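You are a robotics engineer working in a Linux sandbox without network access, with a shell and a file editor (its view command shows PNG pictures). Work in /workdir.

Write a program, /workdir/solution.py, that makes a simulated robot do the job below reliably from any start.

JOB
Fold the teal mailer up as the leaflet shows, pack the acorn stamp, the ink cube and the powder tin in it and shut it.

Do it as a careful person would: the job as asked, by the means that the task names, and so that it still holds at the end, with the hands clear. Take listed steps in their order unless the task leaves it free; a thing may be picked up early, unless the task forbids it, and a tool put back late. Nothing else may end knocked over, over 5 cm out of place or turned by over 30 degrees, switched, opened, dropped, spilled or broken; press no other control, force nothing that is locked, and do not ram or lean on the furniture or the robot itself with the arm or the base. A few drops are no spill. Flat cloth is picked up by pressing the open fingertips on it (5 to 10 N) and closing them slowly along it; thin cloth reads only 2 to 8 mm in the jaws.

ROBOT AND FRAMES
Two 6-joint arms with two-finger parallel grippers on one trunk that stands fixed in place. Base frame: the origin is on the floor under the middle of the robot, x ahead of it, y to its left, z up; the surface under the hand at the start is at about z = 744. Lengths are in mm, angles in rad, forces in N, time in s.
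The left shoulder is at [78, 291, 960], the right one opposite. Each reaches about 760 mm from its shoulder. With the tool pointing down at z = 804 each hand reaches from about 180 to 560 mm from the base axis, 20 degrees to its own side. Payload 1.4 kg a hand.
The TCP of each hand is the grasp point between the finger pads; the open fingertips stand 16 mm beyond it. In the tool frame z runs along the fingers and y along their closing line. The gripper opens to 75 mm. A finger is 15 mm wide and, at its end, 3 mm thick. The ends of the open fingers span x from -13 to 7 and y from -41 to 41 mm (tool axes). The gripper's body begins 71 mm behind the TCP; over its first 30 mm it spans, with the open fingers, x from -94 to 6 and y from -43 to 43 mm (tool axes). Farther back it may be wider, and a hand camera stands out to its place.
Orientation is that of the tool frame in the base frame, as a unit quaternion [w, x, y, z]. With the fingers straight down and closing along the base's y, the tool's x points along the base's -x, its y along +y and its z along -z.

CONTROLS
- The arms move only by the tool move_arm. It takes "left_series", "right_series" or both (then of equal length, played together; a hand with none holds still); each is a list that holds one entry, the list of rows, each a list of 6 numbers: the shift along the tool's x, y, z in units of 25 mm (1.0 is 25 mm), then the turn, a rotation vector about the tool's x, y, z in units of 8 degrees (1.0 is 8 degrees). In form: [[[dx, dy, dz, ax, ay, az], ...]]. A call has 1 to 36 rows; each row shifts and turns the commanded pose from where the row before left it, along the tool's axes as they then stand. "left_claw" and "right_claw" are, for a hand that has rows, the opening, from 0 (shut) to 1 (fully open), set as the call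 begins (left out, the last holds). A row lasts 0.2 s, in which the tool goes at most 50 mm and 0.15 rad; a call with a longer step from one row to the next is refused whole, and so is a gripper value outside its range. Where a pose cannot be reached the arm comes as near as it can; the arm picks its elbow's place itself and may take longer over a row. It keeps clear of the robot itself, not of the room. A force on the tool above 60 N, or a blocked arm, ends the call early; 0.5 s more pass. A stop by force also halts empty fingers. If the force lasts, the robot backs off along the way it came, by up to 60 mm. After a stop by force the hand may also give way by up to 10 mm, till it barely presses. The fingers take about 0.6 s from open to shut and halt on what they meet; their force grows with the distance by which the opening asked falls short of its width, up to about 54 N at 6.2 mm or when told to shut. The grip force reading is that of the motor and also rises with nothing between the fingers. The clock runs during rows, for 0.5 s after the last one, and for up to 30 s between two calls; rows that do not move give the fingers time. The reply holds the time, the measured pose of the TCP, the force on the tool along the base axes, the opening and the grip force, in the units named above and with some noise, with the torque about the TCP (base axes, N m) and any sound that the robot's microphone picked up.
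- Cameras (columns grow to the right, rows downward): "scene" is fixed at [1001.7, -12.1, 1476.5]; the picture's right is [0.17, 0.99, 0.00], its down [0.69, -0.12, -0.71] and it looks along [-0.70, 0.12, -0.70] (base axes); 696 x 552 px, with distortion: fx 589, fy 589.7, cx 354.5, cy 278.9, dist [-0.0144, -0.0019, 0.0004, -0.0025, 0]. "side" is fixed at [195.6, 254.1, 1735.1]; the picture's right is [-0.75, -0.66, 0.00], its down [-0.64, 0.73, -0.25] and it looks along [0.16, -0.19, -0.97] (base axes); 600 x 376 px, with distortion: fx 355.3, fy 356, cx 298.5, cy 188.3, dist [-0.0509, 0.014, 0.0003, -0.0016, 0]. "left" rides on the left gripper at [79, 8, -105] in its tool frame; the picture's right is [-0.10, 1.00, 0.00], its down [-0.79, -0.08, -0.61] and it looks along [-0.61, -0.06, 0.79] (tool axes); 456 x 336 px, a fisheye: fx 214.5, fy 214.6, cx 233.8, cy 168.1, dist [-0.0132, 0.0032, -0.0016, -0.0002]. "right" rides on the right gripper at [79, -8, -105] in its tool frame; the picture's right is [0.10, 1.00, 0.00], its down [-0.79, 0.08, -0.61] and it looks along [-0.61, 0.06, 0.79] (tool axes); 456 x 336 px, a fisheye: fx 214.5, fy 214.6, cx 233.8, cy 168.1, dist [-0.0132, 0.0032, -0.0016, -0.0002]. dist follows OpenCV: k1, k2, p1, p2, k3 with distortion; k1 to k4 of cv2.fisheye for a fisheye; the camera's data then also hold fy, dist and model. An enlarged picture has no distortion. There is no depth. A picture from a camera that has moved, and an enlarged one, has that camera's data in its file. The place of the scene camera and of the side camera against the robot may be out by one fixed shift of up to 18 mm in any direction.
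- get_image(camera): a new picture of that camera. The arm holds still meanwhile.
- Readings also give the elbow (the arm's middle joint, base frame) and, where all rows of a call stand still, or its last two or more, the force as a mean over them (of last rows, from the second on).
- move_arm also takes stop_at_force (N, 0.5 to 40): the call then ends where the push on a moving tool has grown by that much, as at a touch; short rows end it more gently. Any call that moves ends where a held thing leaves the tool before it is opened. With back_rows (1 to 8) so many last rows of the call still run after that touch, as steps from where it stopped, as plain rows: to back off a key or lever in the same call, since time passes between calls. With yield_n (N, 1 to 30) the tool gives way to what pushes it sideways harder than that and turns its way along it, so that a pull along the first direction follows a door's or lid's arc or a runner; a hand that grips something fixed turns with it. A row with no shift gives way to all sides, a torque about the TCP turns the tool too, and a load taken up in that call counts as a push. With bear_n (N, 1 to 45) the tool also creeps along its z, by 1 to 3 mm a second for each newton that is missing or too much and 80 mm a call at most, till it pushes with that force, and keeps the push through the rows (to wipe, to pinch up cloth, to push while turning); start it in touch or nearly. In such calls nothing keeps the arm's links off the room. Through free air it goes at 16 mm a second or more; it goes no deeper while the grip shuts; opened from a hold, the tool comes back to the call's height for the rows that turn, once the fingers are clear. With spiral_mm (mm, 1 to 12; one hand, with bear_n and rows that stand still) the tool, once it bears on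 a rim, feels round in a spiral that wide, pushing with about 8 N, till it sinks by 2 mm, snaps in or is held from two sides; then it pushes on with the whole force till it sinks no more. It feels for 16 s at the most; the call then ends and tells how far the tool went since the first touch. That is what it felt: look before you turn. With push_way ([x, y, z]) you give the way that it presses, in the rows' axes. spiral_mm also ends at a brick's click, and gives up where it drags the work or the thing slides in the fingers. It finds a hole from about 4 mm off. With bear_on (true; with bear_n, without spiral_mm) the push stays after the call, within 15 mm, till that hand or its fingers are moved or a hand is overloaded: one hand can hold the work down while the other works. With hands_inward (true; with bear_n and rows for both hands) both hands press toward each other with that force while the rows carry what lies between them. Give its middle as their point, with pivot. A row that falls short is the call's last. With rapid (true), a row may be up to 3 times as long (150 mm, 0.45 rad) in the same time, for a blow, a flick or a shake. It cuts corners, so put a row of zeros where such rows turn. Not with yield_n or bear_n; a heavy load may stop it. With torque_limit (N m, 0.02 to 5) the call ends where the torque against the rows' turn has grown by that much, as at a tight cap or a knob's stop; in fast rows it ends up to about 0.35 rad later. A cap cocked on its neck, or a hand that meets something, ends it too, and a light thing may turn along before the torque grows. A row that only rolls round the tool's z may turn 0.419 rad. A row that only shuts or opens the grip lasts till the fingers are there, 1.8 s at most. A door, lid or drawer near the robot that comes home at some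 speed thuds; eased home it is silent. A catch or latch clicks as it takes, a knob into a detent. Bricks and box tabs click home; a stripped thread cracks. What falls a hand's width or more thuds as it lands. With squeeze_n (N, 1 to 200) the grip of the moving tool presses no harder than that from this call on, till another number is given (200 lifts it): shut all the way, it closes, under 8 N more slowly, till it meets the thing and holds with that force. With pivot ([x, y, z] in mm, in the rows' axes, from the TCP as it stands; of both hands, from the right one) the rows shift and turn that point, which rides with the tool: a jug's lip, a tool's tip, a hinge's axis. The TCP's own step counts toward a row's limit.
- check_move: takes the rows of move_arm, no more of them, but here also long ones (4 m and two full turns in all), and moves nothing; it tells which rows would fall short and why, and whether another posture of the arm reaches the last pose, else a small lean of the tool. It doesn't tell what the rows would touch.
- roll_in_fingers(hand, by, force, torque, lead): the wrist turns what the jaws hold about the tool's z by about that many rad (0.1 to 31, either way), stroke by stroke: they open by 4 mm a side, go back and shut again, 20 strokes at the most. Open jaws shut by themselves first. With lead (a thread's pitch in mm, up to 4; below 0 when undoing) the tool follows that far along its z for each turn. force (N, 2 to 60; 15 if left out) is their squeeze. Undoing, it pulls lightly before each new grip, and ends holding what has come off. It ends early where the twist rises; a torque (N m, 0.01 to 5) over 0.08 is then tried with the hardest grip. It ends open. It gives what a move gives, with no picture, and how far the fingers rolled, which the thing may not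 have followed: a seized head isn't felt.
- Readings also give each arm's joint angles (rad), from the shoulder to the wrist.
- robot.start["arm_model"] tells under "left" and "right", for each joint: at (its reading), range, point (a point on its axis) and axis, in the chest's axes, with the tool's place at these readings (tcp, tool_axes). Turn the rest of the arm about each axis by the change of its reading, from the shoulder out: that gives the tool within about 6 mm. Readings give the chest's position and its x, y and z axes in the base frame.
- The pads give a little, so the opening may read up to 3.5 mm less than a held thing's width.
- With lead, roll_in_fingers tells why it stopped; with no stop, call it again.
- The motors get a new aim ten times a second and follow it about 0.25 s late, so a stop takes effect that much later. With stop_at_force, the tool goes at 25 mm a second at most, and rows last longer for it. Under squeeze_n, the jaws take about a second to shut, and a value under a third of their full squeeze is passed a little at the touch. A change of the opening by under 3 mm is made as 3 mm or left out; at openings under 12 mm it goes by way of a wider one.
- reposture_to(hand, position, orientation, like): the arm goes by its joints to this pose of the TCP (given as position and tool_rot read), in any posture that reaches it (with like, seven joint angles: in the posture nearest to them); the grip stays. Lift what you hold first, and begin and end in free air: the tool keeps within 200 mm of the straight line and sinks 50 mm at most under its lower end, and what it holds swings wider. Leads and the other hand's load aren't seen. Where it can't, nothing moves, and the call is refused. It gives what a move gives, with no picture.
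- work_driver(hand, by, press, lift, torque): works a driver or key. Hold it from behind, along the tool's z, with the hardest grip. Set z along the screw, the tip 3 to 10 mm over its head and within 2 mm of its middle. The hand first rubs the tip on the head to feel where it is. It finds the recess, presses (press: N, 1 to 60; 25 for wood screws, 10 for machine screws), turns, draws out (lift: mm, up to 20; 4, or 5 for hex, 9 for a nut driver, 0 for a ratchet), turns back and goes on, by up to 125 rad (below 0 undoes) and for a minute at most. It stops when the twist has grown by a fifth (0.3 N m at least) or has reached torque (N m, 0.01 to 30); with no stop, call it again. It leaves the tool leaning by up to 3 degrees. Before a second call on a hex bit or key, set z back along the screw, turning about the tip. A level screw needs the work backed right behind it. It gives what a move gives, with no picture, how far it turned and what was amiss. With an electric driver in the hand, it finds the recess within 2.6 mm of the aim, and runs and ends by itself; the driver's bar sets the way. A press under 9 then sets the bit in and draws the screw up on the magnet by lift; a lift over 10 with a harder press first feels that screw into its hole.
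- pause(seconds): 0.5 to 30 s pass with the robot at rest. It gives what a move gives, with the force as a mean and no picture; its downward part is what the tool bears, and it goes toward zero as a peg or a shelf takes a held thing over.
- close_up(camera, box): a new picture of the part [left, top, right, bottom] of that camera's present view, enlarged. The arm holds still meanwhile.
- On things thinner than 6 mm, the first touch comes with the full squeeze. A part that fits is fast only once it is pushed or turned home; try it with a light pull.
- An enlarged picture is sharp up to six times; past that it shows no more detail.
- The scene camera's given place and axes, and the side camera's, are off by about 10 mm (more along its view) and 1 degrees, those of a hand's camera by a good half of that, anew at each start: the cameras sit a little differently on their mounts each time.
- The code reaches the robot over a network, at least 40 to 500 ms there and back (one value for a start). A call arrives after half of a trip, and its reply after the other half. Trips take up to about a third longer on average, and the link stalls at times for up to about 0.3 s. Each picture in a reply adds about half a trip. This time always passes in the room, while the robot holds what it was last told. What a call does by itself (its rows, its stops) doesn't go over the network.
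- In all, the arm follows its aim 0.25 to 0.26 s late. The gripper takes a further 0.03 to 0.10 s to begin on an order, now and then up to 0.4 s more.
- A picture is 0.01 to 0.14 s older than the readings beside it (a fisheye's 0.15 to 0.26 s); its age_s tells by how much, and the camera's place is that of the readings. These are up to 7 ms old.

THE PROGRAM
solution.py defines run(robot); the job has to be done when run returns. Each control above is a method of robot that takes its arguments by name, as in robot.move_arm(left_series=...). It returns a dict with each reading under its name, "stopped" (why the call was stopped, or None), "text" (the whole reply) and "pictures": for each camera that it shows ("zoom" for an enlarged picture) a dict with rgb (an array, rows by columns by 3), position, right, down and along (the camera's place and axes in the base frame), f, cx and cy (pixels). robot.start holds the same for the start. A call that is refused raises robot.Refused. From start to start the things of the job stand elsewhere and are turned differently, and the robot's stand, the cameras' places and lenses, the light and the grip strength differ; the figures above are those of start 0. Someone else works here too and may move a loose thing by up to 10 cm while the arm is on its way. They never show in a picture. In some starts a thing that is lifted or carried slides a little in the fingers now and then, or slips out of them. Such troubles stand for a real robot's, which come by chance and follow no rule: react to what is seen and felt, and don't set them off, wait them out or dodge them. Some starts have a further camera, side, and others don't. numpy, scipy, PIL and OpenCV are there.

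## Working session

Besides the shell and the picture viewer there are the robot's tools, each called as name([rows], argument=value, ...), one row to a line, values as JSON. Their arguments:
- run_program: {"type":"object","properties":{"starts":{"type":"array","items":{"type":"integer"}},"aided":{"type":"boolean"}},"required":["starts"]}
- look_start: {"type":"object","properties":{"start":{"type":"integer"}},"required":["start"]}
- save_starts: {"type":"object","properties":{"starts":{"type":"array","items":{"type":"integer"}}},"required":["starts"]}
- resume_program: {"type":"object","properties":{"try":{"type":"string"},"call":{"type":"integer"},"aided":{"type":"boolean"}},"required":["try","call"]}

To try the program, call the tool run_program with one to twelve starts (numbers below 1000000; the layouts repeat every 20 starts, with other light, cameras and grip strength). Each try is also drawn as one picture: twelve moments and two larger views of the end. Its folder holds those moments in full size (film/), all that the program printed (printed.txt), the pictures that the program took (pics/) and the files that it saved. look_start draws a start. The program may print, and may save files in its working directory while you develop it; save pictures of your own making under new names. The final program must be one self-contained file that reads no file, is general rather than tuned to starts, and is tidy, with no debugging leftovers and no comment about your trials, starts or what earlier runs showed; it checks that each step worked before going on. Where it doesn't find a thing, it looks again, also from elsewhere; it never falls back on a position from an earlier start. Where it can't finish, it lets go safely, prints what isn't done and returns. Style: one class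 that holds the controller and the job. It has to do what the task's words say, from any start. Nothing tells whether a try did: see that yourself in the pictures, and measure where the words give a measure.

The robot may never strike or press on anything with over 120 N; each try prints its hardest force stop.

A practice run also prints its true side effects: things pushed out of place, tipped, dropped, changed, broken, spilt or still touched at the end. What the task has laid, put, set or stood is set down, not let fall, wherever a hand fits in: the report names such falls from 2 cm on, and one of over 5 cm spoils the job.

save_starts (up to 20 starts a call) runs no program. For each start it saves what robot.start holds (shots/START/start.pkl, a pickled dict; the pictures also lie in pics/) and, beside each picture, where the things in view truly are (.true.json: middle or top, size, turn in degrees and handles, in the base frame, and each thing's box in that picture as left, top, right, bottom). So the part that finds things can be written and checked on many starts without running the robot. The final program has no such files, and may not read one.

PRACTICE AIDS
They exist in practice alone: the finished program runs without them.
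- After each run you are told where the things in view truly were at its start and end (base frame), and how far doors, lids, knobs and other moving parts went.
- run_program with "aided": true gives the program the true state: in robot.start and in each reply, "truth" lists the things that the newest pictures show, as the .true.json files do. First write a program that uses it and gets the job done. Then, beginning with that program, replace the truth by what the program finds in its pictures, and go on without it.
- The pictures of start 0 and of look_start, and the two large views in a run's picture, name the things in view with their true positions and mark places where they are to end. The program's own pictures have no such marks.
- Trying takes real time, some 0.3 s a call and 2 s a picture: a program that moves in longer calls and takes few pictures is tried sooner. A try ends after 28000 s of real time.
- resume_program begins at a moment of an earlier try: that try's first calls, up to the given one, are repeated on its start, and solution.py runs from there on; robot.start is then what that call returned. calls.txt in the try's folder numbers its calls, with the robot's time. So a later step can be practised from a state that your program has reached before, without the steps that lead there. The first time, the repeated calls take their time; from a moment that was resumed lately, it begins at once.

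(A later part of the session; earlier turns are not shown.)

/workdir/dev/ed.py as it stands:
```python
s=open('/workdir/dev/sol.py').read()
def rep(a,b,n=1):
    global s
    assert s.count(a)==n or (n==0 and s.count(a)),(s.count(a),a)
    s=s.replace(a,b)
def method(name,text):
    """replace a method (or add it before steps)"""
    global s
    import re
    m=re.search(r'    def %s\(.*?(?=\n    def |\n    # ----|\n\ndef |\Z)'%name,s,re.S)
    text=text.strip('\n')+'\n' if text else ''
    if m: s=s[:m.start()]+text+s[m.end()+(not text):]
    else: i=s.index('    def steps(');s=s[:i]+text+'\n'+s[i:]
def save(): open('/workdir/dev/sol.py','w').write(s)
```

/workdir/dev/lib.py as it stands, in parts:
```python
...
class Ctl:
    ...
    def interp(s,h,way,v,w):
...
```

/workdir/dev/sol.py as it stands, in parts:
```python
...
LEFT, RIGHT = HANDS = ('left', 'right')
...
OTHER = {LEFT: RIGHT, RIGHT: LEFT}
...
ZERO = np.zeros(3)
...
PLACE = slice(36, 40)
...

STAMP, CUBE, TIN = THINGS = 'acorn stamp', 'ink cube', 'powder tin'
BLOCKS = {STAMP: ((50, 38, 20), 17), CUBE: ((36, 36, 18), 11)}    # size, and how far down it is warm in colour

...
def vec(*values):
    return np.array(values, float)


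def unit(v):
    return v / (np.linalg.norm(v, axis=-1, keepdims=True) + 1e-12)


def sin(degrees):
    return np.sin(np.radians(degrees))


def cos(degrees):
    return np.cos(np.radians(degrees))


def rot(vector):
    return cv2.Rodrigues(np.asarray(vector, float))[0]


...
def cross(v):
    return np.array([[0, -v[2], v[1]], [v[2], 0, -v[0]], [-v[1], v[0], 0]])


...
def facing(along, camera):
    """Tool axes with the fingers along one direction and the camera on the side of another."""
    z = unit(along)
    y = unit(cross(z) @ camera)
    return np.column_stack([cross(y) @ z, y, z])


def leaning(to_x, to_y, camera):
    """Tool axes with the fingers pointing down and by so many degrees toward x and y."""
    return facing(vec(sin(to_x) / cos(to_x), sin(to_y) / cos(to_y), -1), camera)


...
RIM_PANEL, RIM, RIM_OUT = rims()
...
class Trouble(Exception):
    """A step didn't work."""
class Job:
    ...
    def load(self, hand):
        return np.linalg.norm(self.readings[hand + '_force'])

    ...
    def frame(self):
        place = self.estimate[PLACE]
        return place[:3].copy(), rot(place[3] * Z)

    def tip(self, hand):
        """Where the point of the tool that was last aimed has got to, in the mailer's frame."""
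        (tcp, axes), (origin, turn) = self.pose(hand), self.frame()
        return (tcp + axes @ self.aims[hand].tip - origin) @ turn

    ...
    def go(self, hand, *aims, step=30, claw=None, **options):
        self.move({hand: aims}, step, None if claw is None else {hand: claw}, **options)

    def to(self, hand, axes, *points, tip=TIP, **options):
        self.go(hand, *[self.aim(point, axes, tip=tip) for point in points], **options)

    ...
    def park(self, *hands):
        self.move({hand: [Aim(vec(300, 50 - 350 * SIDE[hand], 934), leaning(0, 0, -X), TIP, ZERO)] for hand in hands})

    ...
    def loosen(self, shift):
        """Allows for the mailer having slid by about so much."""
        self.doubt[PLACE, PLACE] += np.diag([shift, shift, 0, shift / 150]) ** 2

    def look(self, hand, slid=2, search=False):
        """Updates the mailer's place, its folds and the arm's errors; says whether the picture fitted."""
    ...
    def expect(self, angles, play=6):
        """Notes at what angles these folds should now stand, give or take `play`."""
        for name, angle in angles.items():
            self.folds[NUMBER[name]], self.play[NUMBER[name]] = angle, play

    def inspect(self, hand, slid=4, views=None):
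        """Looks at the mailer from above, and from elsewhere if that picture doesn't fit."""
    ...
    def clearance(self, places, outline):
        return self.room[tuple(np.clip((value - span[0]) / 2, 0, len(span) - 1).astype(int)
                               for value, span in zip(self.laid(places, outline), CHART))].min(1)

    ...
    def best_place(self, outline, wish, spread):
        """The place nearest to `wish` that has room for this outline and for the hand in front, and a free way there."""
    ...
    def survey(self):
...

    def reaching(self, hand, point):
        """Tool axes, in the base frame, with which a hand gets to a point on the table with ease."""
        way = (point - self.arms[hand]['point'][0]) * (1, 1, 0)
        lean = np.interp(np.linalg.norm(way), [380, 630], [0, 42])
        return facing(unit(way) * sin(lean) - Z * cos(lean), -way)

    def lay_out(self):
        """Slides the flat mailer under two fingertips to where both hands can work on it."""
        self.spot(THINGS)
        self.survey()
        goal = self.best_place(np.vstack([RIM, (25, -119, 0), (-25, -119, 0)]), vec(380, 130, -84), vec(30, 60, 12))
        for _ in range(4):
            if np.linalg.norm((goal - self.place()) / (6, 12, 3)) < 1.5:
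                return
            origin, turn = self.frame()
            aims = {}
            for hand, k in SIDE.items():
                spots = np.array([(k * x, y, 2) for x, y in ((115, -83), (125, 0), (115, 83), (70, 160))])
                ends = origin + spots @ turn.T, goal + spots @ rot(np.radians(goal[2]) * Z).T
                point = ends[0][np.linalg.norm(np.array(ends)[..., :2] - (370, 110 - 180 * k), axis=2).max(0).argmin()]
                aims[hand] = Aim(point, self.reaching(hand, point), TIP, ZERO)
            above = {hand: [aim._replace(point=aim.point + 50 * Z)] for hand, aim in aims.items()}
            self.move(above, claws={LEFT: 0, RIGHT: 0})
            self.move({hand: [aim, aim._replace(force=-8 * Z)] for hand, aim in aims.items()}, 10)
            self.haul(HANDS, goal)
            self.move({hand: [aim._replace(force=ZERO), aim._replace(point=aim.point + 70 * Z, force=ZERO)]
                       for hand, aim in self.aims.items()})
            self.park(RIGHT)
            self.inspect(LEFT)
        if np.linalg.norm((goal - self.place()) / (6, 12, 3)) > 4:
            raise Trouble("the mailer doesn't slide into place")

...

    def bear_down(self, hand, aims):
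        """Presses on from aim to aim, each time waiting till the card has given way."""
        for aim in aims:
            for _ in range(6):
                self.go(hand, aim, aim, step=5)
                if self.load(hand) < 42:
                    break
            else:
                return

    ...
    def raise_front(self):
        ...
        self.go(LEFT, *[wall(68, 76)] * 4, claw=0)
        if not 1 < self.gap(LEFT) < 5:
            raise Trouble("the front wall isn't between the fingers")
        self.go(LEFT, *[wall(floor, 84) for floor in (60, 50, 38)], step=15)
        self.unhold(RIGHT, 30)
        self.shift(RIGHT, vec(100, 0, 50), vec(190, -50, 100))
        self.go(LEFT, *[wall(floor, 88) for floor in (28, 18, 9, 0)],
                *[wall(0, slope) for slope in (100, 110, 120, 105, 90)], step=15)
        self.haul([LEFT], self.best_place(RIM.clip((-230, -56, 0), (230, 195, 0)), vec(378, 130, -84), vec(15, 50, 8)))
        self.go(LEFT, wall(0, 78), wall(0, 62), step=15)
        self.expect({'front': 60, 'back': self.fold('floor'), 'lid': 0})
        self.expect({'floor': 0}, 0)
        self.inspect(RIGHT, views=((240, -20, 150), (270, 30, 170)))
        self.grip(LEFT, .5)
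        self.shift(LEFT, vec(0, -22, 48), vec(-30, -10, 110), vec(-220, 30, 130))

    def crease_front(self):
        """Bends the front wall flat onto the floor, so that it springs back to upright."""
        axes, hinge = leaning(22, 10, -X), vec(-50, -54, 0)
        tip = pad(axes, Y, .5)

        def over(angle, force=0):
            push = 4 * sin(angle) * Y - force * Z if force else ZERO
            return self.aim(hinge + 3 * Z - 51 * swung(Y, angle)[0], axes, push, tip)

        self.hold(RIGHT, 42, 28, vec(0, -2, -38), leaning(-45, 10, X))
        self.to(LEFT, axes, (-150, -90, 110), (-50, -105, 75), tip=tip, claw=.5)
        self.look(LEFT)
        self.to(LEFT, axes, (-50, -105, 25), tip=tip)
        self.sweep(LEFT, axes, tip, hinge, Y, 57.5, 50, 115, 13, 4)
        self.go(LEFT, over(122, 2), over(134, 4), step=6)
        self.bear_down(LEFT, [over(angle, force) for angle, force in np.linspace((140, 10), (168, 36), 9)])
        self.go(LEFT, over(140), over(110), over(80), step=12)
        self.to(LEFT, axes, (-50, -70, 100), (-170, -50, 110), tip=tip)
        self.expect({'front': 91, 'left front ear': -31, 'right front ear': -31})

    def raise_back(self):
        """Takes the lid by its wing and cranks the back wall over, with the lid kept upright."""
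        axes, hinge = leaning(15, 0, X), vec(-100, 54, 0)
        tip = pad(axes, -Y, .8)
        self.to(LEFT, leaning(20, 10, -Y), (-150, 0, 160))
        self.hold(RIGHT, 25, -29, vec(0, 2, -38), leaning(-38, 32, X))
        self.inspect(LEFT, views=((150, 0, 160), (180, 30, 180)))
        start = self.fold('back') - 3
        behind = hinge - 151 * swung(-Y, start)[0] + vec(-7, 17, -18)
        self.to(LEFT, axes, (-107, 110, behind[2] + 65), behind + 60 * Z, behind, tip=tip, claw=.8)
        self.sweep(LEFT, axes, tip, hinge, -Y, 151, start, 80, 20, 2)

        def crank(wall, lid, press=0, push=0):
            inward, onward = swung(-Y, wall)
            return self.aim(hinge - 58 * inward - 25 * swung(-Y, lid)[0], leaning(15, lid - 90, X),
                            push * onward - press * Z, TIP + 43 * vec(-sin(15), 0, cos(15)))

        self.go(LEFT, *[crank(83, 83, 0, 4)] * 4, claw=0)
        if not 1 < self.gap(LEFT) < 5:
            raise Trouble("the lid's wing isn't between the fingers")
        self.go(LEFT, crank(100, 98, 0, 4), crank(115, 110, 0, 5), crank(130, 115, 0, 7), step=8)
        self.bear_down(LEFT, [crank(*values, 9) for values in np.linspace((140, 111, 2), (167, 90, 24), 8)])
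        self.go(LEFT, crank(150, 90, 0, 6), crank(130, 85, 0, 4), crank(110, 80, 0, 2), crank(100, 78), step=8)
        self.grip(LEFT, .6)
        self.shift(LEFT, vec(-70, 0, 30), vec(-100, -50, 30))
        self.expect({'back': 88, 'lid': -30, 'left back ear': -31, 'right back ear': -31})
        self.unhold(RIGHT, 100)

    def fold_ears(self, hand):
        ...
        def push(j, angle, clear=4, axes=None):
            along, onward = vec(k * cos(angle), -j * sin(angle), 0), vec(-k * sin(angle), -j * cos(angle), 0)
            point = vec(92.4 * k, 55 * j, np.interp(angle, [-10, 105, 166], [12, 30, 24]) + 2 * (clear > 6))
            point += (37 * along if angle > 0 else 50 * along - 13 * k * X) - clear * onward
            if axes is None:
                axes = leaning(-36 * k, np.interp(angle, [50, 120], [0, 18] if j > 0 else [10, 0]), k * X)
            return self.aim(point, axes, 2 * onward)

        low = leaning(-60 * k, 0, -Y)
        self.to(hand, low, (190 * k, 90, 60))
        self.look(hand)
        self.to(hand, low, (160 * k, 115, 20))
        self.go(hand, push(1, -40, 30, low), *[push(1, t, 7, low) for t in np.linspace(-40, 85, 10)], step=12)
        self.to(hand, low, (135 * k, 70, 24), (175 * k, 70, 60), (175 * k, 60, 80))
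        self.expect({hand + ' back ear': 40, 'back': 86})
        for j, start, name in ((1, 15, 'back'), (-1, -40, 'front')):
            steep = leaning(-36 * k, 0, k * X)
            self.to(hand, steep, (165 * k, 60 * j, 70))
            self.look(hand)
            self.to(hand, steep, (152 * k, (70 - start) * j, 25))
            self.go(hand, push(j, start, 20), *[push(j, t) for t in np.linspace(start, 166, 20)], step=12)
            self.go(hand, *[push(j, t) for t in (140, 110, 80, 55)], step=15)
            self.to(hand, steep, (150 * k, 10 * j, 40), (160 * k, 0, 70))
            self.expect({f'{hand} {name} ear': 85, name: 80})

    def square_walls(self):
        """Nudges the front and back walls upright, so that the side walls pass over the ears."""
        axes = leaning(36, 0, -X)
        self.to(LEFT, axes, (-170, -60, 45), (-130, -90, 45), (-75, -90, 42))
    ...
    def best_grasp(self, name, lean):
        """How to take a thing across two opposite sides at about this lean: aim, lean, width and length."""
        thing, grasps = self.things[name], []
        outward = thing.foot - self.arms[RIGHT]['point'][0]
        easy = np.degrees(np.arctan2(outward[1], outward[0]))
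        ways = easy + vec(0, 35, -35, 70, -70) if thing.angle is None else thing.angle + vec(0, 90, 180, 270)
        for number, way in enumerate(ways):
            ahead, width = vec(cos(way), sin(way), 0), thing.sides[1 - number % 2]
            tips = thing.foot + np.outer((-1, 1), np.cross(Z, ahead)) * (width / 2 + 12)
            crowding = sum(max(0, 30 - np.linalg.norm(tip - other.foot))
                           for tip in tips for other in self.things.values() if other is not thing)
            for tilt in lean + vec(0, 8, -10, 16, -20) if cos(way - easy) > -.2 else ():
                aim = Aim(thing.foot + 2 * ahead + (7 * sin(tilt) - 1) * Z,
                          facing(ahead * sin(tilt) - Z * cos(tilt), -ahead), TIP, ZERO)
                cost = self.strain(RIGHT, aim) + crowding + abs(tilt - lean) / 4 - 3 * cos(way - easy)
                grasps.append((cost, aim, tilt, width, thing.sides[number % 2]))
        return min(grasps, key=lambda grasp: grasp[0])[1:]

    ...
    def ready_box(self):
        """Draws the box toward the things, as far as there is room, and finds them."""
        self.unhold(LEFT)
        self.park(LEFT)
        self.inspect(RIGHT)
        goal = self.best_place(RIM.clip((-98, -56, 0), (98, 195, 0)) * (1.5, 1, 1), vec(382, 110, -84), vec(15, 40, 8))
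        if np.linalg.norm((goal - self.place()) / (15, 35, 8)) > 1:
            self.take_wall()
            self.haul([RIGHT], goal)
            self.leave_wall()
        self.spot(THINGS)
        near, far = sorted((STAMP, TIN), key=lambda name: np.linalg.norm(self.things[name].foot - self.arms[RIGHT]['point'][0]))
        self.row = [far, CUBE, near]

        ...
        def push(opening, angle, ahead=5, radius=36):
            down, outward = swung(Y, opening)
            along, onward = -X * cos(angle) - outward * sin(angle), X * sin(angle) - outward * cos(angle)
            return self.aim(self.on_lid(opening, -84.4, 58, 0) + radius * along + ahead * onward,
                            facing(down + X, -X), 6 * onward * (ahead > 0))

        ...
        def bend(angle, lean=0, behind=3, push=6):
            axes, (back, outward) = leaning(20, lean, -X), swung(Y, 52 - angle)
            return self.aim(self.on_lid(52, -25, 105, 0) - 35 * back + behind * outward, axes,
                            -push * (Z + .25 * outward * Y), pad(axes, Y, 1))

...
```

```bash
cd /workdir/dev && python - <<'E'
from ed import *
rep("""
STAMP, CUBE, TIN = THINGS""","""# Where a fingertip can push the flat mailer: x, y, heading, how far off that it may go, and its run-up.
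NOOKS = [(0, -106, 90, 55, 16)] + [(k * x, y, 90 + k * heading, *rest) for k in (-1, 1) for x, y, heading, *rest in (
    (70, -116, 0, 20, 10), (148, -61, 45, 65, 16), (148, 61, 135, 65, 16), (108, 118, 107, 75, 28))]

STAMP, CUBE, TIN = THINGS""")
method('haul','''
    def haul(self, hand, goal):
        """Slides the mailer over the table to a place, by the hand that pinches it."""
        origin, way, aim = self.frame()[0], goal - self.place(), self.aims[hand]
        shift, turn, before = way * (1, 1, 0), np.radians(way) * Z, self.lag(hand, aim)
        self.go(hand, *[aim._replace(point=origin + shift * t + rot(turn * t) @ (aim.point - origin), axes=rot(turn * t) @ aim.axes)
                        for t in np.linspace(0, 1, 3 + int(np.linalg.norm(way * (1, 1, 2)) / 12))], step=15)
        self.catch_up(hand, before)
        self.estimate[PLACE] += [*shift, turn[2]]
        self.loosen(5)

    def catch_up(self, hand, allowed=ZERO):
        """Aims farther for a moment, until a hand that trails over the table is there."""
        goal = self.aims[hand]
        for _ in range(3):
            lag = (self.lag(hand, goal) - allowed) * (1, 1, 0)
            if np.linalg.norm(lag) < 3 or self.load(hand) > 22:
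                break
            self.go(hand, self.aims[hand]._replace(point=self.aims[hand].point + .8 * lag), step=8)
        self.go(hand, goal, step=10)
''')
method('reaching','''
    def pushes(self, nook, goal):
        """Pushes at one nook: how far each would leave the mailer from the goal, its hand, stroke and outcome."""
        spot, (heading, leeway, run_up) = vec(*nook[:2], 0), nook[2:]
        start, landing = (self.aim(spot - back * compass(heading), np.eye(3)).point for back in (0, run_up))
        room = min(12, self.clearance(self.place()[None], RIM)[0])
        if self.clearance(landing[None], [ZERO]) < 5:
            return
        for angle in self.place()[2] + heading + np.linspace(-leeway, leeway, 9):
            yaw = self.place()[2]
            for length in range(5, 160, 5):
                arm, end = rot(np.radians(yaw) * Z) @ (spot - 55 * Y), start + length * compass(angle)
                yaw += np.degrees(5 * np.cross(arm, compass(angle))[2] / (130 ** 2 + arm @ arm))
                place = vec(*(end - rot(np.radians(yaw) * Z) @ spot)[:2], yaw)
                reach, hand = min((np.linalg.norm(([landing, end] - arm['point'][0])[:, :2], axis=1).max(), hand)
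                                  for hand, arm in self.arms.items())
                if abs(angle - yaw - heading) > leeway + 5 or min(landing[0], end[0]) < 215 or reach > 660:
                    break
                cramped = max(0, room - self.clearance(place[None], RIM)[0])
                yield np.linalg.norm((goal - place) * (1, .8, 2.3)) + 2 * cramped, nook, hand, end - start, place

    def shove(self, nook, hand, stroke, place):
        """Sets a fingertip on the table at a nook of the flat mailer and slides it along."""
        self.park(OTHER[hand])
        spot, run_up = vec(*nook[:2], -2), nook[4] * compass(nook[2])
        outward = (self.aim(spot, np.eye(3)).point + stroke / 2 - self.arms[hand]['point'][0]) * (1, 1, 0)
        reach = np.linalg.norm(outward) + abs(stroke @ unit(outward)) / 2
        outward, stroke = [unit(outward), stroke] @ self.frame()[1]
        lean = np.interp(reach, [420, 660], [28, 45], left=0)
        axes = facing(outward * sin(lean) - Z * cos(lean), -outward)
        spot, force = spot + 6.7 * sin(lean) * Z, 3 * unit(stroke) - 5 * Z
        self.to(hand, axes, spot - run_up + 60 * Z, claw=0)
        self.look(hand)
        self.to(hand, axes, spot - run_up + 8 * Z)
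        self.go(hand, self.aim(spot - run_up, axes, -4 * Z), self.aim(spot, axes, 3 * unit(run_up) - 5 * Z),
                self.aim(spot + unit(stroke), axes, force), self.aim(spot + stroke, axes, force), step=7)
        self.catch_up(hand)
        self.shift(hand, 6 * Z - 4 * unit(stroke), 110 * Z, step=20)
        self.estimate[PLACE] += [*(place - self.place())[:2], 0, np.radians(place - self.place())[2]]
        if not self.look(hand, 4 + np.linalg.norm(stroke) / 8, search=True):
            self.inspect(hand)
''')
method('lay_out','''
    def lay_out(self):
        """Pushes the flat mailer, bit by bit, to where both hands can work on it."""
        self.spot(THINGS)
        self.survey()
        goal = self.best_place(np.vstack([RIM, (25, -119, 0), (-25, -119, 0)]), vec(380, 130, -84), vec(30, 60, 12))
        nooks = list(NOOKS)
        for count in range(14):
            before = self.place()
            best = min((push for nook in nooks for push in self.pushes(nook, goal)), key=lambda push: push[0], default=None)
            if best is None or np.linalg.norm((goal - before) / (6, 12, 3)) < 1.5 + count / 10:
                break
            self.shove(*best[1:])
            if np.linalg.norm(self.place() - before) < np.linalg.norm(best[-1] - before) / 4 - 1:
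                nooks.remove(best[1])
        if np.linalg.norm((goal - self.place()) / (6, 12, 3)) > 5:
            raise Trouble("the mailer doesn't slide into place")
''')
rep("""def rot(vector):""","""def compass(degrees):
    return vec(cos(degrees), sin(degrees), 0)


def rot(vector):""")
rep("self.haul([LEFT], ","self.haul(LEFT, ");rep("self.haul([RIGHT], ","self.haul(RIGHT, ")
rep("vec(cos(way), sin(way), 0)","compass(way)")
save()
E
for p in 501,138,-60 414,271,-37 409,196,-127 251,174,-63 273,65,-84; do MU=.9 W=150 ./s -p $p -t 1 | grep -v '^ *$' | grep '|.*=\|place\|FAIL\|OK\|Error\|line' | sed 's/{.*//' ; done
```

```text
 96 L -229 -80 192 e 1 0 0 F 3 -1 -1 g75 R 471 -80 192 e 1 0 0 F 2 1 0 g75 | X=501 Y=138 Z=737 yaw=-60
   place 501 138 -60 -> 380 130 -84 room [99.]
 792 L 71 -3 3 e 0 3 1 F 3 6 3 g2 | X=412 Y=175 yaw=-87 
 795 L 71 -6 112 e 0 1 0 F 0 1 -1 g0 | X=410
 792 L -82 77 3 e -6 4 1 F -4 6 4 g2 | X=388 Y=133 yaw=-81 
 756 L -79 74 2 e -7 3 1 F -5 5 4 g2 | X=386 Y=128
 795 L -77 74 111 e 0 1 0 F -1 1 -1 g0 | yaw=-79
 792 R 155 51 2 e 6 5 1 F 1 7 4 g2 | X=382 yaw=-81 
 756 R 154 48 2 e 10 6 1 F 3 6 4 g2 | X=380 Y=130
 795 R 149 47 111 e 0 1 0 F 0 1 -1 g0 | Y=132
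OK to 1 call 27 clock 47.9
 96 L -229 -80 192 e 1 0 0 F 3 -1 -1 g75 R 471 -80 192 e 1 0 0 F 2 1 0 g75 | X=414 Y=271 Z=737 yaw=-37
   place 414 271 -37 -> 380 130 -84 room [99.]
 792 L 114 -84 2 e 0 6 1 F 2 6 4 g0 | X=343 Y=250 yaw=-69 
 756 L 113 -88 2 e -1 8 1 F 1 6 4 g0 | Y=248
 795 L 115 -90 111 e 1 1 0 F 0 1 -1 g0 | X=341
 792 L -29 70 -1 e -10 0 1 F -8 -1 6 g0 | X=358 Y=141 yaw=-77 
 756 L -21 70 -1 e -11 1 1 F -8 -1 6 g0 | Y=135
 795 L -19 70 107 e 0 1 -1 F -1 1 -1 g0 | Y=133
 792 L -152 -33 -1 e -2 -7 1 F 1 -6 6 g2 GIVE 0 6 | X=378 yaw=-83 
 756 L -152 -27 -1 e -3 -7 1 F 0 -6 6 g2 | X=381
OK to 1 call 25 clock 44.5
 96 L -229 -80 192 e 1 0 0 F 3 -1 -1 g75 R 471 -80 192 e 1 0 0 F 2 1 0 g75 | X=409 Y=196 Z=737 yaw=-127
   place 409 196 -127 -> 380 130 -84 room [99.]
 792 L -44 -59 -1 e -25 11 1 F -11 2 8 g0 | X=396 Y=106 yaw=-111 
 756 L -26 -60 -1 e -28 18 1 F -11 4 9 g0 | X=394 Y=94 yaw=-107
 756 L -21 -62 -1 e -30 23 1 F -11 5 9 g0 | Y=91
 756 L -19 -63 -1 e -30 28 1 F -10 6 9 g0 | X=392
 792 L 37 145 3 e 9 -2 1 F 5 -3 6 g0 | X=409 Y=120 yaw=-94 
 756 L 30 148 3 e 9 -2 1 F 6 -2 5 g0 | X=412 Y=124
 792 L -152 9 2 e 0 3 1 F 1 6 3 g2 | X=387 Y=115 yaw=-82 
 795 L -152 7 111 e 0 1 0 F 0 1 -1 g0 | X=385
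OK to 1 call 26 clock 45.6
 96 L -229 -80 192 e 1 0 0 F 3 -1 -1 g75 R 471 -80 192 e 1 0 0 F 2 1 0 g75 | X=251 Y=174 Z=737 yaw=-63
   place 251 174 -63 -> 380 130 -84 room [99.]
 792 L 29 169 -1 e -8 -3 1 F -7 -3 6 g2 | X=298 Y=113 yaw=-90 
 756 L 35 172 -1 e -8 -3 1 F -7 -3 6 g2 | X=300 Y=111
 792 R 130 33 -1 e 5 -8 1 F 3 -7 6 g2 GIVE 0 6 | X=356 Y=140 yaw=-76 
 756 R 128 40 -1 e 7 -8 1 F 3 -7 6 g2 | X=359 Y=143 yaw=-74
 795 L -70 151 111 e 0 1 0 F -1 1 -1 g0 | X=361 Y=140 yaw=-77 
 792 L -145 -37 -1 e -5 -10 1 F -1 -7 6 g2 GIVE 0 7 | X=380 Y=135 yaw=-80 
 756 L -142 -29 -1 e -6 -10 1 F -3 -6 6 g2 | X=386 Y=133 yaw=-82
OK to 1 call 31 clock 55.5
 96 L -229 -80 192 e 1 0 0 F 3 -1 -1 g75 R 471 -80 192 e 1 0 0 F 2 1 0 g75 | X=273 Y=65 Z=737 yaw=-84
   place 273 65 -84 -> 380 130 -84 room [99.]
 792 R 91 47 0 e 8 -10 2 F 4 -7 6 g2 GIVE 1 9 | X=351 Y=138 yaw=-74 
 756 R 85 56 0 e 9 -10 2 F 5 -7 6 g2 | X=358 Y=145
 795 L -66 154 111 e 0 1 0 F -1 1 -1 g0 | X=360 Y=142 yaw=-77 
 792 L -145 -36 -1 e -4 -10 1 F -1 -7 6 g2 GIVE 0 7 | X=379 Y=136 yaw=-81 
 756 L -142 -29 -1 e -6 -9 1 F -3 -6 6 g2 | X=385 Y=134
 795 L -140 -26 107 e 0 1 -1 F 1 0 -1 g0 | yaw=-83
OK to 1 call 24 clock 41.6
```

```bash
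cd /workdir/dev; W=140 ./o 070_start60 3 6 | tail -62
```

```text
== 3 raise the back wall, from call 130
 910 look24 R 0.97  d 0 -1 -1 0 tip -2 1 1
 910#135 R 36 -41 -12 F 5 -6 33 g0 | fw=51
 911 look25 L 0.97  d -1 -2 0 0 tip -2 1 0
 914#138 L -107 213 39 F 0 3 1 g60 | bw=19
 915#139 L -100 80 128 F 0 5 0 g60 | bw=74 l=8 llw=2
 922#140 L -98 60 86 F -3 0 5 g2 | bw=84 l=0 llw=0
 925#141 L -99 -3 64 F -7 0 13 g2 | bw=134 l=-19
 836#142 L -100 -7 58 F -5 0 14 g2 | rbe=-8 bw=139 l=-26 lbe=-8
 836#143 L -101 -11 53 F -2 1 15 g2 | rbe=-18 bw=143 l=-34 lbe=-18
 836#144 L -101 -13 50 F 0 0 19 g2 | rbe=-30 bw=148 l=-41 lbe=-30
 836#145 L -103 -14 45 F 2 3 14 g2 | rbe=-59 bw=156 l=-53 lbe=-59
 836#146 L -103 -14 41 F 3 3 17 g2 | rbe=-77 bw=161 l=-61 lbe=-77
 836#147 L -104 -14 38 F 2 1 26 g2 | rbe=-79 l=-64 lbe=-79
 836#148 L -104 -12 37 F 2 -1 37 g2 | l=-68
 836#149 L -104 -9 37 F 0 -2 46 g2 | bw=163 l=-72
 927#155 L -99 44 83 F -1 -5 1 g2 | rbe=-45 bw=106 l=-29 lbe=-45
 928#156 L -99 48 82 F 0 -2 -1 g45 | bw=98 l=-32
 929#157 L -197 -1 111 F -2 3 0 g45 | bw=94
   fw=50 rbe=-45 bw=94 l=-33 lbe=-45 X=379 Y=178 Z=746 yaw=-79
== 4 crease the front wall, from call 160
 894 look26 R 0.91  d 0 1 0 0 tip 2 0 0 lbe=-31(-45) rbe=-31(-45)
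 896 look27 L 0.94  d 0 0 0 0 tip 0 0 0 lbe=-41(-45) rbe=-31(-45)
 898#168 L -49 -35 42 F 0 -6 1 g38 | fw=115
 899#169 L -50 -24 38 F 0 -5 2 g38 | fw=129
 836#170 L -50 -20 34 F 1 -4 7 g38 | rfe=-3 fw=136 lfe=-3
 836#171 L -50 -18 31 F 1 -4 12 g38 | rfe=-12 fw=141 lfe=-12
 836#172 L -50 -16 28 F 1 -3 16 g38 | rfe=-22 fw=145 lfe=-22
 836#173 L -51 -15 25 F 0 -3 19 g38 | rfe=-35 fw=149 lfe=-35
 836#174 L -51 -13 20 F 2 -2 12 g38 | rfe=-62 fw=156 lfe=-62
 836#175 L -51 -12 17 F 3 -1 16 g37 | rfe=-75 fw=160 lfe=-75
 836#176 L -52 -14 14 F 1 -1 25 g37 | rfe=-79 lfe=-79
 836#177 L -53 -17 11 F 0 -3 30 g37 | fw=162
 901#179 L -50 -64 53 F 0 3 -2 g38 | rfe=-42 fw=94 lfe=-42
   rfe=-42 fw=94 rbe=-45 bw=93 l=-33 lfe=-42 lbe=-45 X=379 Y=178 Z=746 yaw=-79
== 5 fold the right ears, from call 181
 938 look28 R 0.96  d 3 2 0 0 tip 2 -3 0 lbe=-41(-45) rfe=-31(-42)
 940 look29 L 0.90  d -1 -1 0 0 tip -1 1 0
 952 look30 R 0.92  d 1 -4 -1 0 tip -5 1 -4
 954#194 R 101 18 30 F 1 2 0 g0 GIVE 3 7 | rbe=74
 955#195 R 177 59 79 F 1 6 -1 g0 | rbe=32
 960 look31 R 0.89  d 0 3 0 1 tip 4 -3 0 b=88(92) lbe=-41(-45) rbe=39(32)
 962#199 R 57 47 29 F 2 -4 0 g0 | rbe=166 bw=81
 963#200 R 112 22 23 F 2 -5 0 g0 | rbe=85
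 960 look32 R 0.94  d -1 2 -1 0 tip 2 0 1 lbe=-41(-45)
 962#205 R 119 -49 21 F 31 -2 29 g0 | rfe=39
 964#207 R 162 -2 69 F -1 1 -1 g0 | rfe=6
   rfe=6 fw=94 rbe=85 bw=81 l=-34 lfe=-42 lbe=-45 X=379 Y=178 Z=746 yaw=-79
== 6 fold the left ears, from call 208
```

```bash
cd /workdir/dev && W=140 ./o 068_start51 3 6 | tail -50
```

```text
== 3 raise the back wall, from call 98
 907 look32 R 0.94  d -2 0 1 0 tip 0 2 0
 907#103 R 34 -35 -9 F -1 -1 30 g0 | fw=47 X=398
 908 look33 L 0.98  d 6 -1 0 1 tip 0 -3 0
 911#106 L -103 210 40 F 0 -7 1 g60 GIVE 0 6 | bw=20
 912#107 L -101 77 126 F -1 5 1 g60 | bw=77 llw=2 l=7
 919#108 L -99 59 86 F 1 0 5 g2 | bw=86 llw=-1 l=-2
 922#109 L -99 -4 66 F -6 -2 12 g2 | bw=131 l=-16
 833#110 L -100 -11 59 F -6 -2 15 g2 | lbe=-12 bw=141 l=-29 rbe=-12
 833#111 L -100 -14 54 F -1 0 18 g2 | lbe=-23 bw=145 l=-36 rbe=-23
 833#112 L -100 -15 50 F 0 0 20 g2 | lbe=-36 bw=150 l=-43 rbe=-36
 833#113 L -102 -15 45 F 1 1 13 g2 | lbe=-71 bw=159 l=-56 rbe=-71
 833#114 L -102 -16 42 F 1 2 19 g2 | lbe=-77 bw=161 l=-61 rbe=-77
 833#115 L -104 -16 40 F 3 0 24 g2 | lbe=-79 l=-64 rbe=-79
 833#116 L -102 -13 37 F 1 1 29 g2 | l=-68
 833#117 L -103 -11 36 F 0 -2 43 g2 | l=-71
 924#120 L -99 44 84 F 2 -7 0 g2 | lbe=-44 bw=105 l=-27 rbe=-44
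 925#121 L -99 47 84 F 0 -3 0 g45 | bw=98 l=-31
 926#122 L -199 -3 112 F -3 6 0 g45 | bw=93
   fw=47 lbe=-44 bw=92 l=-32 rbe=-44 X=397 Y=122 Z=737 yaw=-96
== 4 crease the front wall, from call 125
 891 look34 R 0.90  d -1 -1 0 0 tip -2 1 0 lbe=-31(-44) rbe=-32(-44)
 893 look35 L 0.93  d 0 0 0 0 tip 1 0 0 lbe=-37(-44) rbe=-32(-44)
 895#133 L -50 -36 42 F 1 -5 2 g37 | fw=116
 896#134 L -51 -24 40 F -1 -5 2 g37 | fw=130
 833#135 L -52 -20 35 F 0 -2 8 g37 | lfe=-5 fw=137 rfe=-5
 833#136 L -52 -18 31 F 1 -3 12 g37 | lfe=-14 fw=142 rfe=-14
 833#137 L -52 -17 28 F 1 -2 15 g37 | lfe=-23 fw=145 rfe=-23
 833#138 L -53 -15 25 F 1 -2 18 g37 | lfe=-38 fw=150 rfe=-38
 833#139 L -53 -14 19 F 2 -1 12 g37 | lfe=-67 fw=158 rfe=-67
 833#140 L -53 -14 16 F 2 -2 21 g37 | lfe=-77 fw=161 rfe=-77
 833#141 L -54 -16 14 F 0 -1 26 g37 | lfe=-79 rfe=-79
 898#144 L -50 -65 54 F 1 2 -2 g37 | lfe=-43 fw=94 rfe=-43
   lfe=-43 fw=94 rfe=-43 lbe=-44 bw=92 l=-32 rbe=-44 X=398 Y=122 Z=737 yaw=-96
== 5 fold the right ears, from call 146
 935 look36 R 0.95  d 3 -1 0 -1 tip -1 0 0 lbe=-37(-44) rfe=-31(-43)
 937 look37 L 0.90  d -3 1 0 1 tip 1 3 0 lbe=-37(-44)
 949 look38 R 0.93  d 0 -1 0 0 tip -1 -1 -1 lbe=-37(-44)
 951#159 R 102 18 28 F 1 0 -2 g0 GIVE 1 9 | rbe=77
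 952#160 R 175 61 78 F 0 2 -3 g0 | rbe=36
 957 look39 R 0.92  d 0 0 0 0 tip 0 0 0 b=87(92) lbe=-37(-44) rbe=43(36)
 959#164 R 55 48 29 F 1 -2 1 g0 | bw=81 l=-34 rbe=166
 960#165 R 111 23 25 F 3 -3 2 g0 | rbe=85
 957 look40 R 0.93  d -1 1 0 0 tip 1 1 0 lbe=-37(-44)
 959#170 R 59 -47 22 F -1 3 -1 g0 | fw=82 rfe=169
 960#171 R 109 -22 27 F -2 3 -2 g0 | rfe=87
   lfe=-43 fw=82 rfe=87 lbe=-44 bw=81 l=-34 rbe=85 X=398 Y=123 Z=737 yaw=-97
== 6 fold the left ears, from call 173
```

```bash
cd /workdir/dev && sed -n '/^== 5 /,/^== 8 /p' ../runs/070_start60/out.txt | tail -42 | cut -c1-150; echo; W=140 ./o 070_start68 5 7 | grep -v look; grep -n '^ *20[3-6]' ../runs/070_start60/calls.txt | cut -c1-200
```

```text
 963#206 R 120 -37 20 e 3 -10 -2 F 3 -5 0 g0 | 
 964#207 R 162 -2 69 e 2 -2 -1 F -1 1 -1 g0 | rfe=6
   rfe=6 fw=94 rbe=85 bw=81 l=-34 lfe=-42 lbe=-45 X=379 Y=178 Z=746 yaw=-79
== 6 fold the left ears, from call 208
 937#209 L -24 1 7 e 1 0 0 F 1 0 0 g0 | 
 937#210 L -23 0 91 e 1 -1 -1 F -1 0 -3 g0 | 
 938#211 L -129 -20 150 e 1 0 0 F 1 0 -1 g0 | 
 938 look33 L 0.91  d 0 -1 0 0 tip -1 0 0 f=75(94) rfe=85(6)
 939#213 L -199 -20 110 e 1 0 0 F 2 -3 0 g0 | 
 940#214 R 25 0 90 e 0 0 0 F 3 -4 0 g0 | 
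 940 look34 R 0.61  d 1 0 0 0 tip 0 -1 0 f=78(94) rfe=86(6)
 940#216 R 25 0 18 e 0 0 1 F 1 -3 2 g0 | 
 940#217 R 34 -11 -12 e 9 -11 -17 F 0 1 35 g0 | 
 951#218 L -187 90 63 e 3 0 3 F 3 -4 2 g0 | 
 952 look35 L 0.95  d -2 2 0 0 tip 3 2 -1 f=78(94) rfe=86(6)
 953#220 L -160 113 22 e 0 -2 2 F 3 -5 2 g0 | 
 954#221 L -101 18 30 e 2 -1 1 F -3 2 -4 g0 | lbe=81
 955#222 L -174 59 78 e 1 -1 -2 F -1 2 -1 g0 | lbe=39
 959#223 L -165 59 71 e 0 -1 1 F -1 3 -1 g0 | 
 960 look36 L 0.64  d 1 -2 0 0 tip -2 -2 0 f=79(94) lbe=43(39) rfe=86(6)
 961#225 L -152 56 27 e 0 1 2 F 0 0 1 g0 | 
 962#226 L -58 48 28 e 0 6 4 F -1 -3 2 g0 | bw=76 lbe=167
 963#227 L -113 20 24 e 4 -7 2 F 0 -1 0 g0 | lbe=86
 964#228 L -160 0 69 e 0 0 -1 F 1 0 -2 g0 | 
 959#229 L -165 -59 70 e 0 1 0 F 1 2 0 g0 | 
 960 look37 L 0.84  d -1 1 0 0 tip 1 2 0 f=79(94) lbe=89(86) rfe=86(6) rbe=89(85)
 961#231 L -152 -109 27 e 0 1 2 F 0 0 3 g0 | 
 962#232 L -124 -44 19 e -66 -2 -5 F -37 0 46 g0 | lfe=43
 963#233 L -121 -31 21 e -4 -4 -1 F -3 1 -3 g0 | lfe=45
 964#234 L -160 -2 71 e 0 -2 1 F 0 1 -2 g0 | lfe=10
   rfe=6 fw=94 rbe=85 bw=76 l=-34 lfe=10 lbe=86 X=379 Y=178 Z=746 yaw=-79
== 7 square the walls, from call 235
 970#236 L -75 -90 43 e 0 0 1 F -1 2 0 g0 | 
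 971#237 L -74 -54 43 e 1 -2 1 F 1 -3 0 g0 | 
 972#238 L -201 0 80 e -1 0 0 F 2 -3 0 g0 | 
 975#239 L -190 79 61 e 0 -1 1 F -1 1 0 g0 | 
 976 look38 L 0.91  d 0 0 0 0 tip 1 0 0 f=89(94) lfe=85(10) rfe=86(6) rbe=89(85)
 977#241 L -79 87 28 e -1 -1 0 F -2 3 -2 g0 | 
 978#242 L -77 59 29 e 1 9 1 F -1 8 -2 g0 | bw=92
 979#243 L -190 59 80 e 0 -1 0 F -1 5 -2 g0 | 
   rfe=6 fw=94 rbe=85 bw=92 l=-34 lfe=10 lbe=86 X=379 Y=179 Z=746 yaw=-79
== 8 raise the left side, from call 244

== 5 fold the right ears, from call 181
 954#194 R 103 48 32 F 0 13 -1 g0 GIVE 3 5 | bw=100 rbe=16
 955#195 R 176 60 80 F -1 8 -2 g0 | bw=94 rbe=2
 962#199 R 57 49 28 F 5 -7 1 g0 | bw=81 rbe=168 l=-36
 963#200 R 112 23 24 F 3 -5 0 g0 | rbe=87
 962#205 R 66 -64 18 F 0 1 4 g0 | rfe=18
 963#206 R 111 -32 23 F -3 2 -1 g0 | X=393 yaw=-77
 964#207 R 160 0 68 F 2 -4 0 g0 | rfe=5
   fw=97 lfe=-45 rfe=5 bw=82 rbe=87 lbe=-45 l=-36 X=394 Y=227 Z=748 yaw=-77
== 6 fold the left ears, from call 208
 954#221 L -104 18 29 F -3 2 0 g0 | lbe=78
 955#222 L -176 61 79 F 1 -2 0 g0 | lbe=38
 962#226 L -59 48 27 F 0 -4 1 g0 | bw=77 lbe=170
 963#227 L -113 20 24 F 3 -3 1 g0 | lbe=88
 962#232 L -59 -49 25 F -2 2 -2 g0 | fw=81 lfe=170
 963#233 L -114 -22 25 F 0 3 -2 g0 | lfe=89
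   fw=81 lfe=88 rfe=5 bw=77 rbe=87 lbe=88 l=-36 X=394 Y=227 Z=748 yaw=-77
== 7 square the walls, from call 235
203:203 344.4 s get_image
204:204 345.8 s move_arm
205:205 351.6 s move_arm
206:206 353.8 s move_arm
```

```bash
cd /workdir/dev && python - <<'E'
from ed import *
method('bear_down','''
    def bear_down(self, hand, aims, height):
        """Presses on from aim to aim, till the fingertip is down at about this height."""
        for aim in aims:
            self.go(hand, aim, step=5)
            if self.tip(hand)[2] - .3 * self.load(hand) < height or self.load(hand) > 42:
                break
''')
rep("np.linspace((140, 10), (168, 36), 9)])","np.linspace((140, 10), (168, 36), 9)], 13)")
rep("""        self.to(LEFT, axes, (-50, -70, 100), (-170, -50, 110), tip=tip)
        self.expect({'front': 91, 'left front ear': -31, 'right front ear': -31})""","""        self.to(LEFT, axes, (-50, -72, 42), (-50, -101, 42), (-50, -101, 42), (-50, -85, 46), tip=tip, step=10)
        self.to(LEFT, axes, (-50, -85, 100), (-170, -50, 110), tip=tip)
        self.expect({'front': 80, 'left front ear': -38, 'right front ear': -38})""")
rep("np.linspace((140, 111, 2), (167, 90, 24), 8)])","np.linspace((140, 111, 2), (167, 90, 24), 8)], 37)")
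rep("crank(100, 78), step=8)","crank(95, 68), crank(79, 55), step=8)")
rep("{'back': 88, 'lid': -30, 'left back ear': -31, 'right back ear': -31}","{'back': 80, 'lid': -28, 'left back ear': -38, 'right back ear': -38}")
rep("""        for j, start, name in ((1, 15, 'back'), (-1, -40, 'front')):
            steep = leaning(-36 * k, 0, k * X)
            self.to(hand, steep, (165 * k, 60 * j, 70))
            self.look(hand)
            self.to(hand, steep, (152 * k, (70 - start) * j, 25))
            self.go(hand, push(j, start, 20), *[push(j, t) for t in np.linspace(start, 166, 20)], step=12)
            self.go(hand, *[push(j, t) for t in (140, 110, 80, 55)], step=15)
            self.to(hand, steep, (150 * k, 10 * j, 40), (160 * k, 0, 70))
            self.expect({f'{hand} {name} ear': 85, name: 80})
""","""        for j, start, name in ((1, 15, 'back'), (-1, -40, 'front')):
            for _ in range(3):
                if bend(j, start):
                    break
                self.to(hand, steep, (160 * k, 60 * j, 40), (160 * k, 30 * j, 75), (75 * k, 35 * j, 75))
                self.to(hand, steep, *[(75 * k, y * j, z) for y, z in ((35, 47), (62, 47), (45, 50), (45, 75))], step=12)
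                start = min(start, -15)
            else:
                raise Trouble(f"the {name} ear doesn't go round")
            self.go(hand, *[push(j, t) for t in (140, 110, 80, 55)], step=15)
            self.to(hand, steep, (150 * k, 10 * j, 40), (160 * k, 0, 70))
            self.expect({f'{hand} {name} ear': 85, name: 77})
""")
rep("""        low = leaning(-60 * k, 0, -Y)
""","""        def bend(j, start):
            self.to(hand, steep, (165 * k, 60 * j, 70))
            self.look(hand)
            self.go(hand, self.aim((152 * k, (70 - start) * j, 25), steep), push(j, start, 20), step=20)
            for angles in (np.linspace(start, 72, 11), np.linspace(80, 166, 9)):
                self.go(hand, *[push(j, t) for t in angles], step=12)
                if np.linalg.norm(self.lag(hand, self.aims[hand])) > 15:
                    return False
            return True

        low, steep = leaning(-60 * k, 0, -Y), leaning(-36 * k, 0, k * X)
""")
rep("self.expect({hand + ' back ear': 40, 'back': 86})","self.expect({hand + ' back ear': 38, 'back': 82})")
save()
E
MU=.8 STAY=1 W=200 ./s -t 7 | grep -v '| *$' | sed -n '/^== 3/,$p' | sed 's/ e [-0-9 ]* F/ F/' | cut -c1-150
```

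```text
== 3 raise the back wall, from call 30
 942 R 26 -30 5 F 0 -2 30 g2 | fw=55 {Rfin+/fw:1 Rpad-/floor:29 Rpad+/floor:2}
 946 L -107 210 43 F 0 0 1 g60 | bw=23 {Lpad+/llw:1}
 947 L -103 85 129 F -3 5 2 g60 | bw=74 l=7 llw=2 {Lpad-/llw:3}
 954 L -101 65 84 F -1 4 1 g2 | bw=82 l=1 llw=0 {Lpad-/llw:50 Lpad+/llw:40}
 957 L -100 11 72 F -6 1 15 g2 | bw=123 l=-7
 869 L -98 0 61 F 0 6 11 g2 | bw=140 l=-29 {floor/lbe:3 floor/rbe:3 lbe/low:2 rbe/row:2}
 869 L -98 -2 57 F 3 4 9 g2 | bw=145 l=-36 lbe=-3 rbe=-3 {floor/lbe:9 floor/rbe:9}
 869 L -98 -3 54 F 3 4 13 g2 | bw=149 l=-43 lbe=-6 rbe=-6
 869 L -99 -3 51 F 4 5 11 g2 | bw=153 l=-51 lbe=-12 rbe=-12
 869 L -101 -4 45 F 5 4 12 g2 | bw=159 l=-60 lbe=-23 rbe=-23
 869 L -103 -4 39 F 7 5 11 g2 | bw=165 l=-69 lbe=-32 rbe=-32
 959 L -100 69 80 F 0 -2 0 g4 GIVE 0 15 | bw=82 l=-15 llw=3 lbe=-14 rbe=-14
 960 L -100 78 77 F 0 0 0 g45 GIVE 0 15 | l=-28 llw=1
   fw=54 bw=82 l=-28 lbe=-14 rbe=-14 X=380 Y=128 Z=737 yaw=-84
== 4 crease the front wall, from call 51
 925 R 43 26 6 F 1 1 36 g2 |  {Rpad-/floor:26 Rpad+/floor:11}
 929 L -48 -41 42 F 1 -8 6 g38 | fw=111 {Lpad-/fw:7}
 930 L -48 -33 38 F 2 -8 6 g38 | fw=122
 869 L -48 -26 34 F 2 -6 8 g38 | fw=133
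 869 L -48 -24 31 F 3 -5 9 g38 | fw=139 {floor/lfe:2 floor/rfe:2 lfe/low:1 rfe/row:1}
 869 L -48 -21 28 F 3 -4 11 g38 | fw=144 lfe=-2 rfe=-2 {floor/lfe:7 floor/rfe:7}
 869 L -48 -19 25 F 3 -4 14 g38 | fw=148 lfe=-5 rfe=-5 {floor/lfe:18 floor/rfe:18}
 869 L -48 -18 22 F 3 -4 17 g38 | fw=153 lfe=-10 rfe=-10
 869 L -48 -16 18 F 4 -2 17 g37 | fw=159 lfe=-21 rfe=-21
 869 L -48 -15 14 F 5 -1 16 g37 | fw=165 lfe=-32 rfe=-32
 932 L -50 -64 53 F -1 3 -1 g38 | fw=85 lfe=-13 rfe=-13
 933 L -49 -84 46 F 1 -3 1 g38 | fw=78 bw=80 {Lpad+/fw:1}
   fw=78 bw=80 l=-29 lfe=-13 lbe=-13 rfe=-13 rbe=-13 X=380 Y=128 Z=737 yaw=-84
== 5 fold the right ears, from call 69
 972 L -26 -2 5 F -2 0 37 g2 |  {Lpad+/floor:25 Lpad-/floor:12}
 996 R 105 23 25 F 2 4 -2 g0 | rbe=77 {Rpad+/rbe:1 Rpad-/rbe:2}
 997 R 175 61 79 F -1 3 -1 g0 | bw=75 rbe=31
 987 R 108 23 25 F 2 4 -1 g0 | bw=81 rbe=81 {Rpad+/rbe:2}
 987 R 62 48 26 F 4 -4 3 g0 | bw=72 rbe=160 {Rpad-/rbe:2}
 1008 R 111 22 24 F 0 -3 1 g0 | rbe=81
 987 R 112 -28 21 F 3 -4 -1 g0 | fw=92 rfe=69 {Rfin-/rfe:1 Rpad+/rfe:3 Rpad-/rfe:3}
 987 R 63 -46 22 F 2 4 1 g0 | fw=78 l=-31 rfe=163
 1008 R 110 -23 26 F -2 1 -1 g0 | rfe=82
   fw=77 bw=72 l=-31 lfe=-12 lbe=-12 rfe=82 rbe=81 X=379 Y=127 Z=737 yaw=-84
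== 6 fold the left ears, from call 93
 972 R 26 -1 5 F 2 0 37 g2 |  {Rpad-/floor:25 Rpad+/floor:12}
 996 L -104 22 26 F -4 4 -2 g0 | bw=80 lbe=77 {Lfin-/lbe:0 Lpad-/lbe:1 Lpad+/lbe:2}
 997 L -174 61 80 F 0 3 -1 g0 | bw=76 lbe=32
 987 L -107 23 25 F -3 4 -2 g2 | bw=81 lbe=82 {Lpad-/lbe:2}
 987 L -63 50 26 F -5 -3 4 g0 | bw=70 lbe=162 {Lpad+/lbe:2}
 1008 L -112 22 23 F 2 -3 1 g0 | bw=72 lbe=82
 987 L -110 -27 23 F -4 -4 -1 g0 | fw=90 lfe=73 {Lfin+/lfe:1 Lpad+/lfe:3 Lpad-/lfe:2}
 987 L -61 -46 23 F -4 4 1 g0 | fw=78 lfe=164
 1008 L -112 -23 25 F 2 2 -1 g0 | lfe=83
   fw=77 bw=72 l=-31 lfe=83 lbe=82 rfe=82 rbe=80 X=379 Y=127 Z=737 yaw=-84
== 7 square the walls, from call 117
 1016 L -74 -57 42 F 2 -4 2 g0 | fw=94 {Lpad+/fw:2}
 1017 L -199 1 80 F 3 -2 0 g0 | fw=84
 1023 L -77 59 30 F -1 7 -1 g2 | bw=95 {Lpad-/bw:3 Lpad+/bw:2 lbe/low:1 rbe/row:1}
 1024 L -189 61 80 F -1 3 -1 g0 | bw=80
   fw=84 bw=80 l=-31 lfe=83 lbe=82 rfe=81 rbe=80 X=379 Y=127 Z=737 yaw=-84
OK to 7 call 125 clock 242.1
real 22
```

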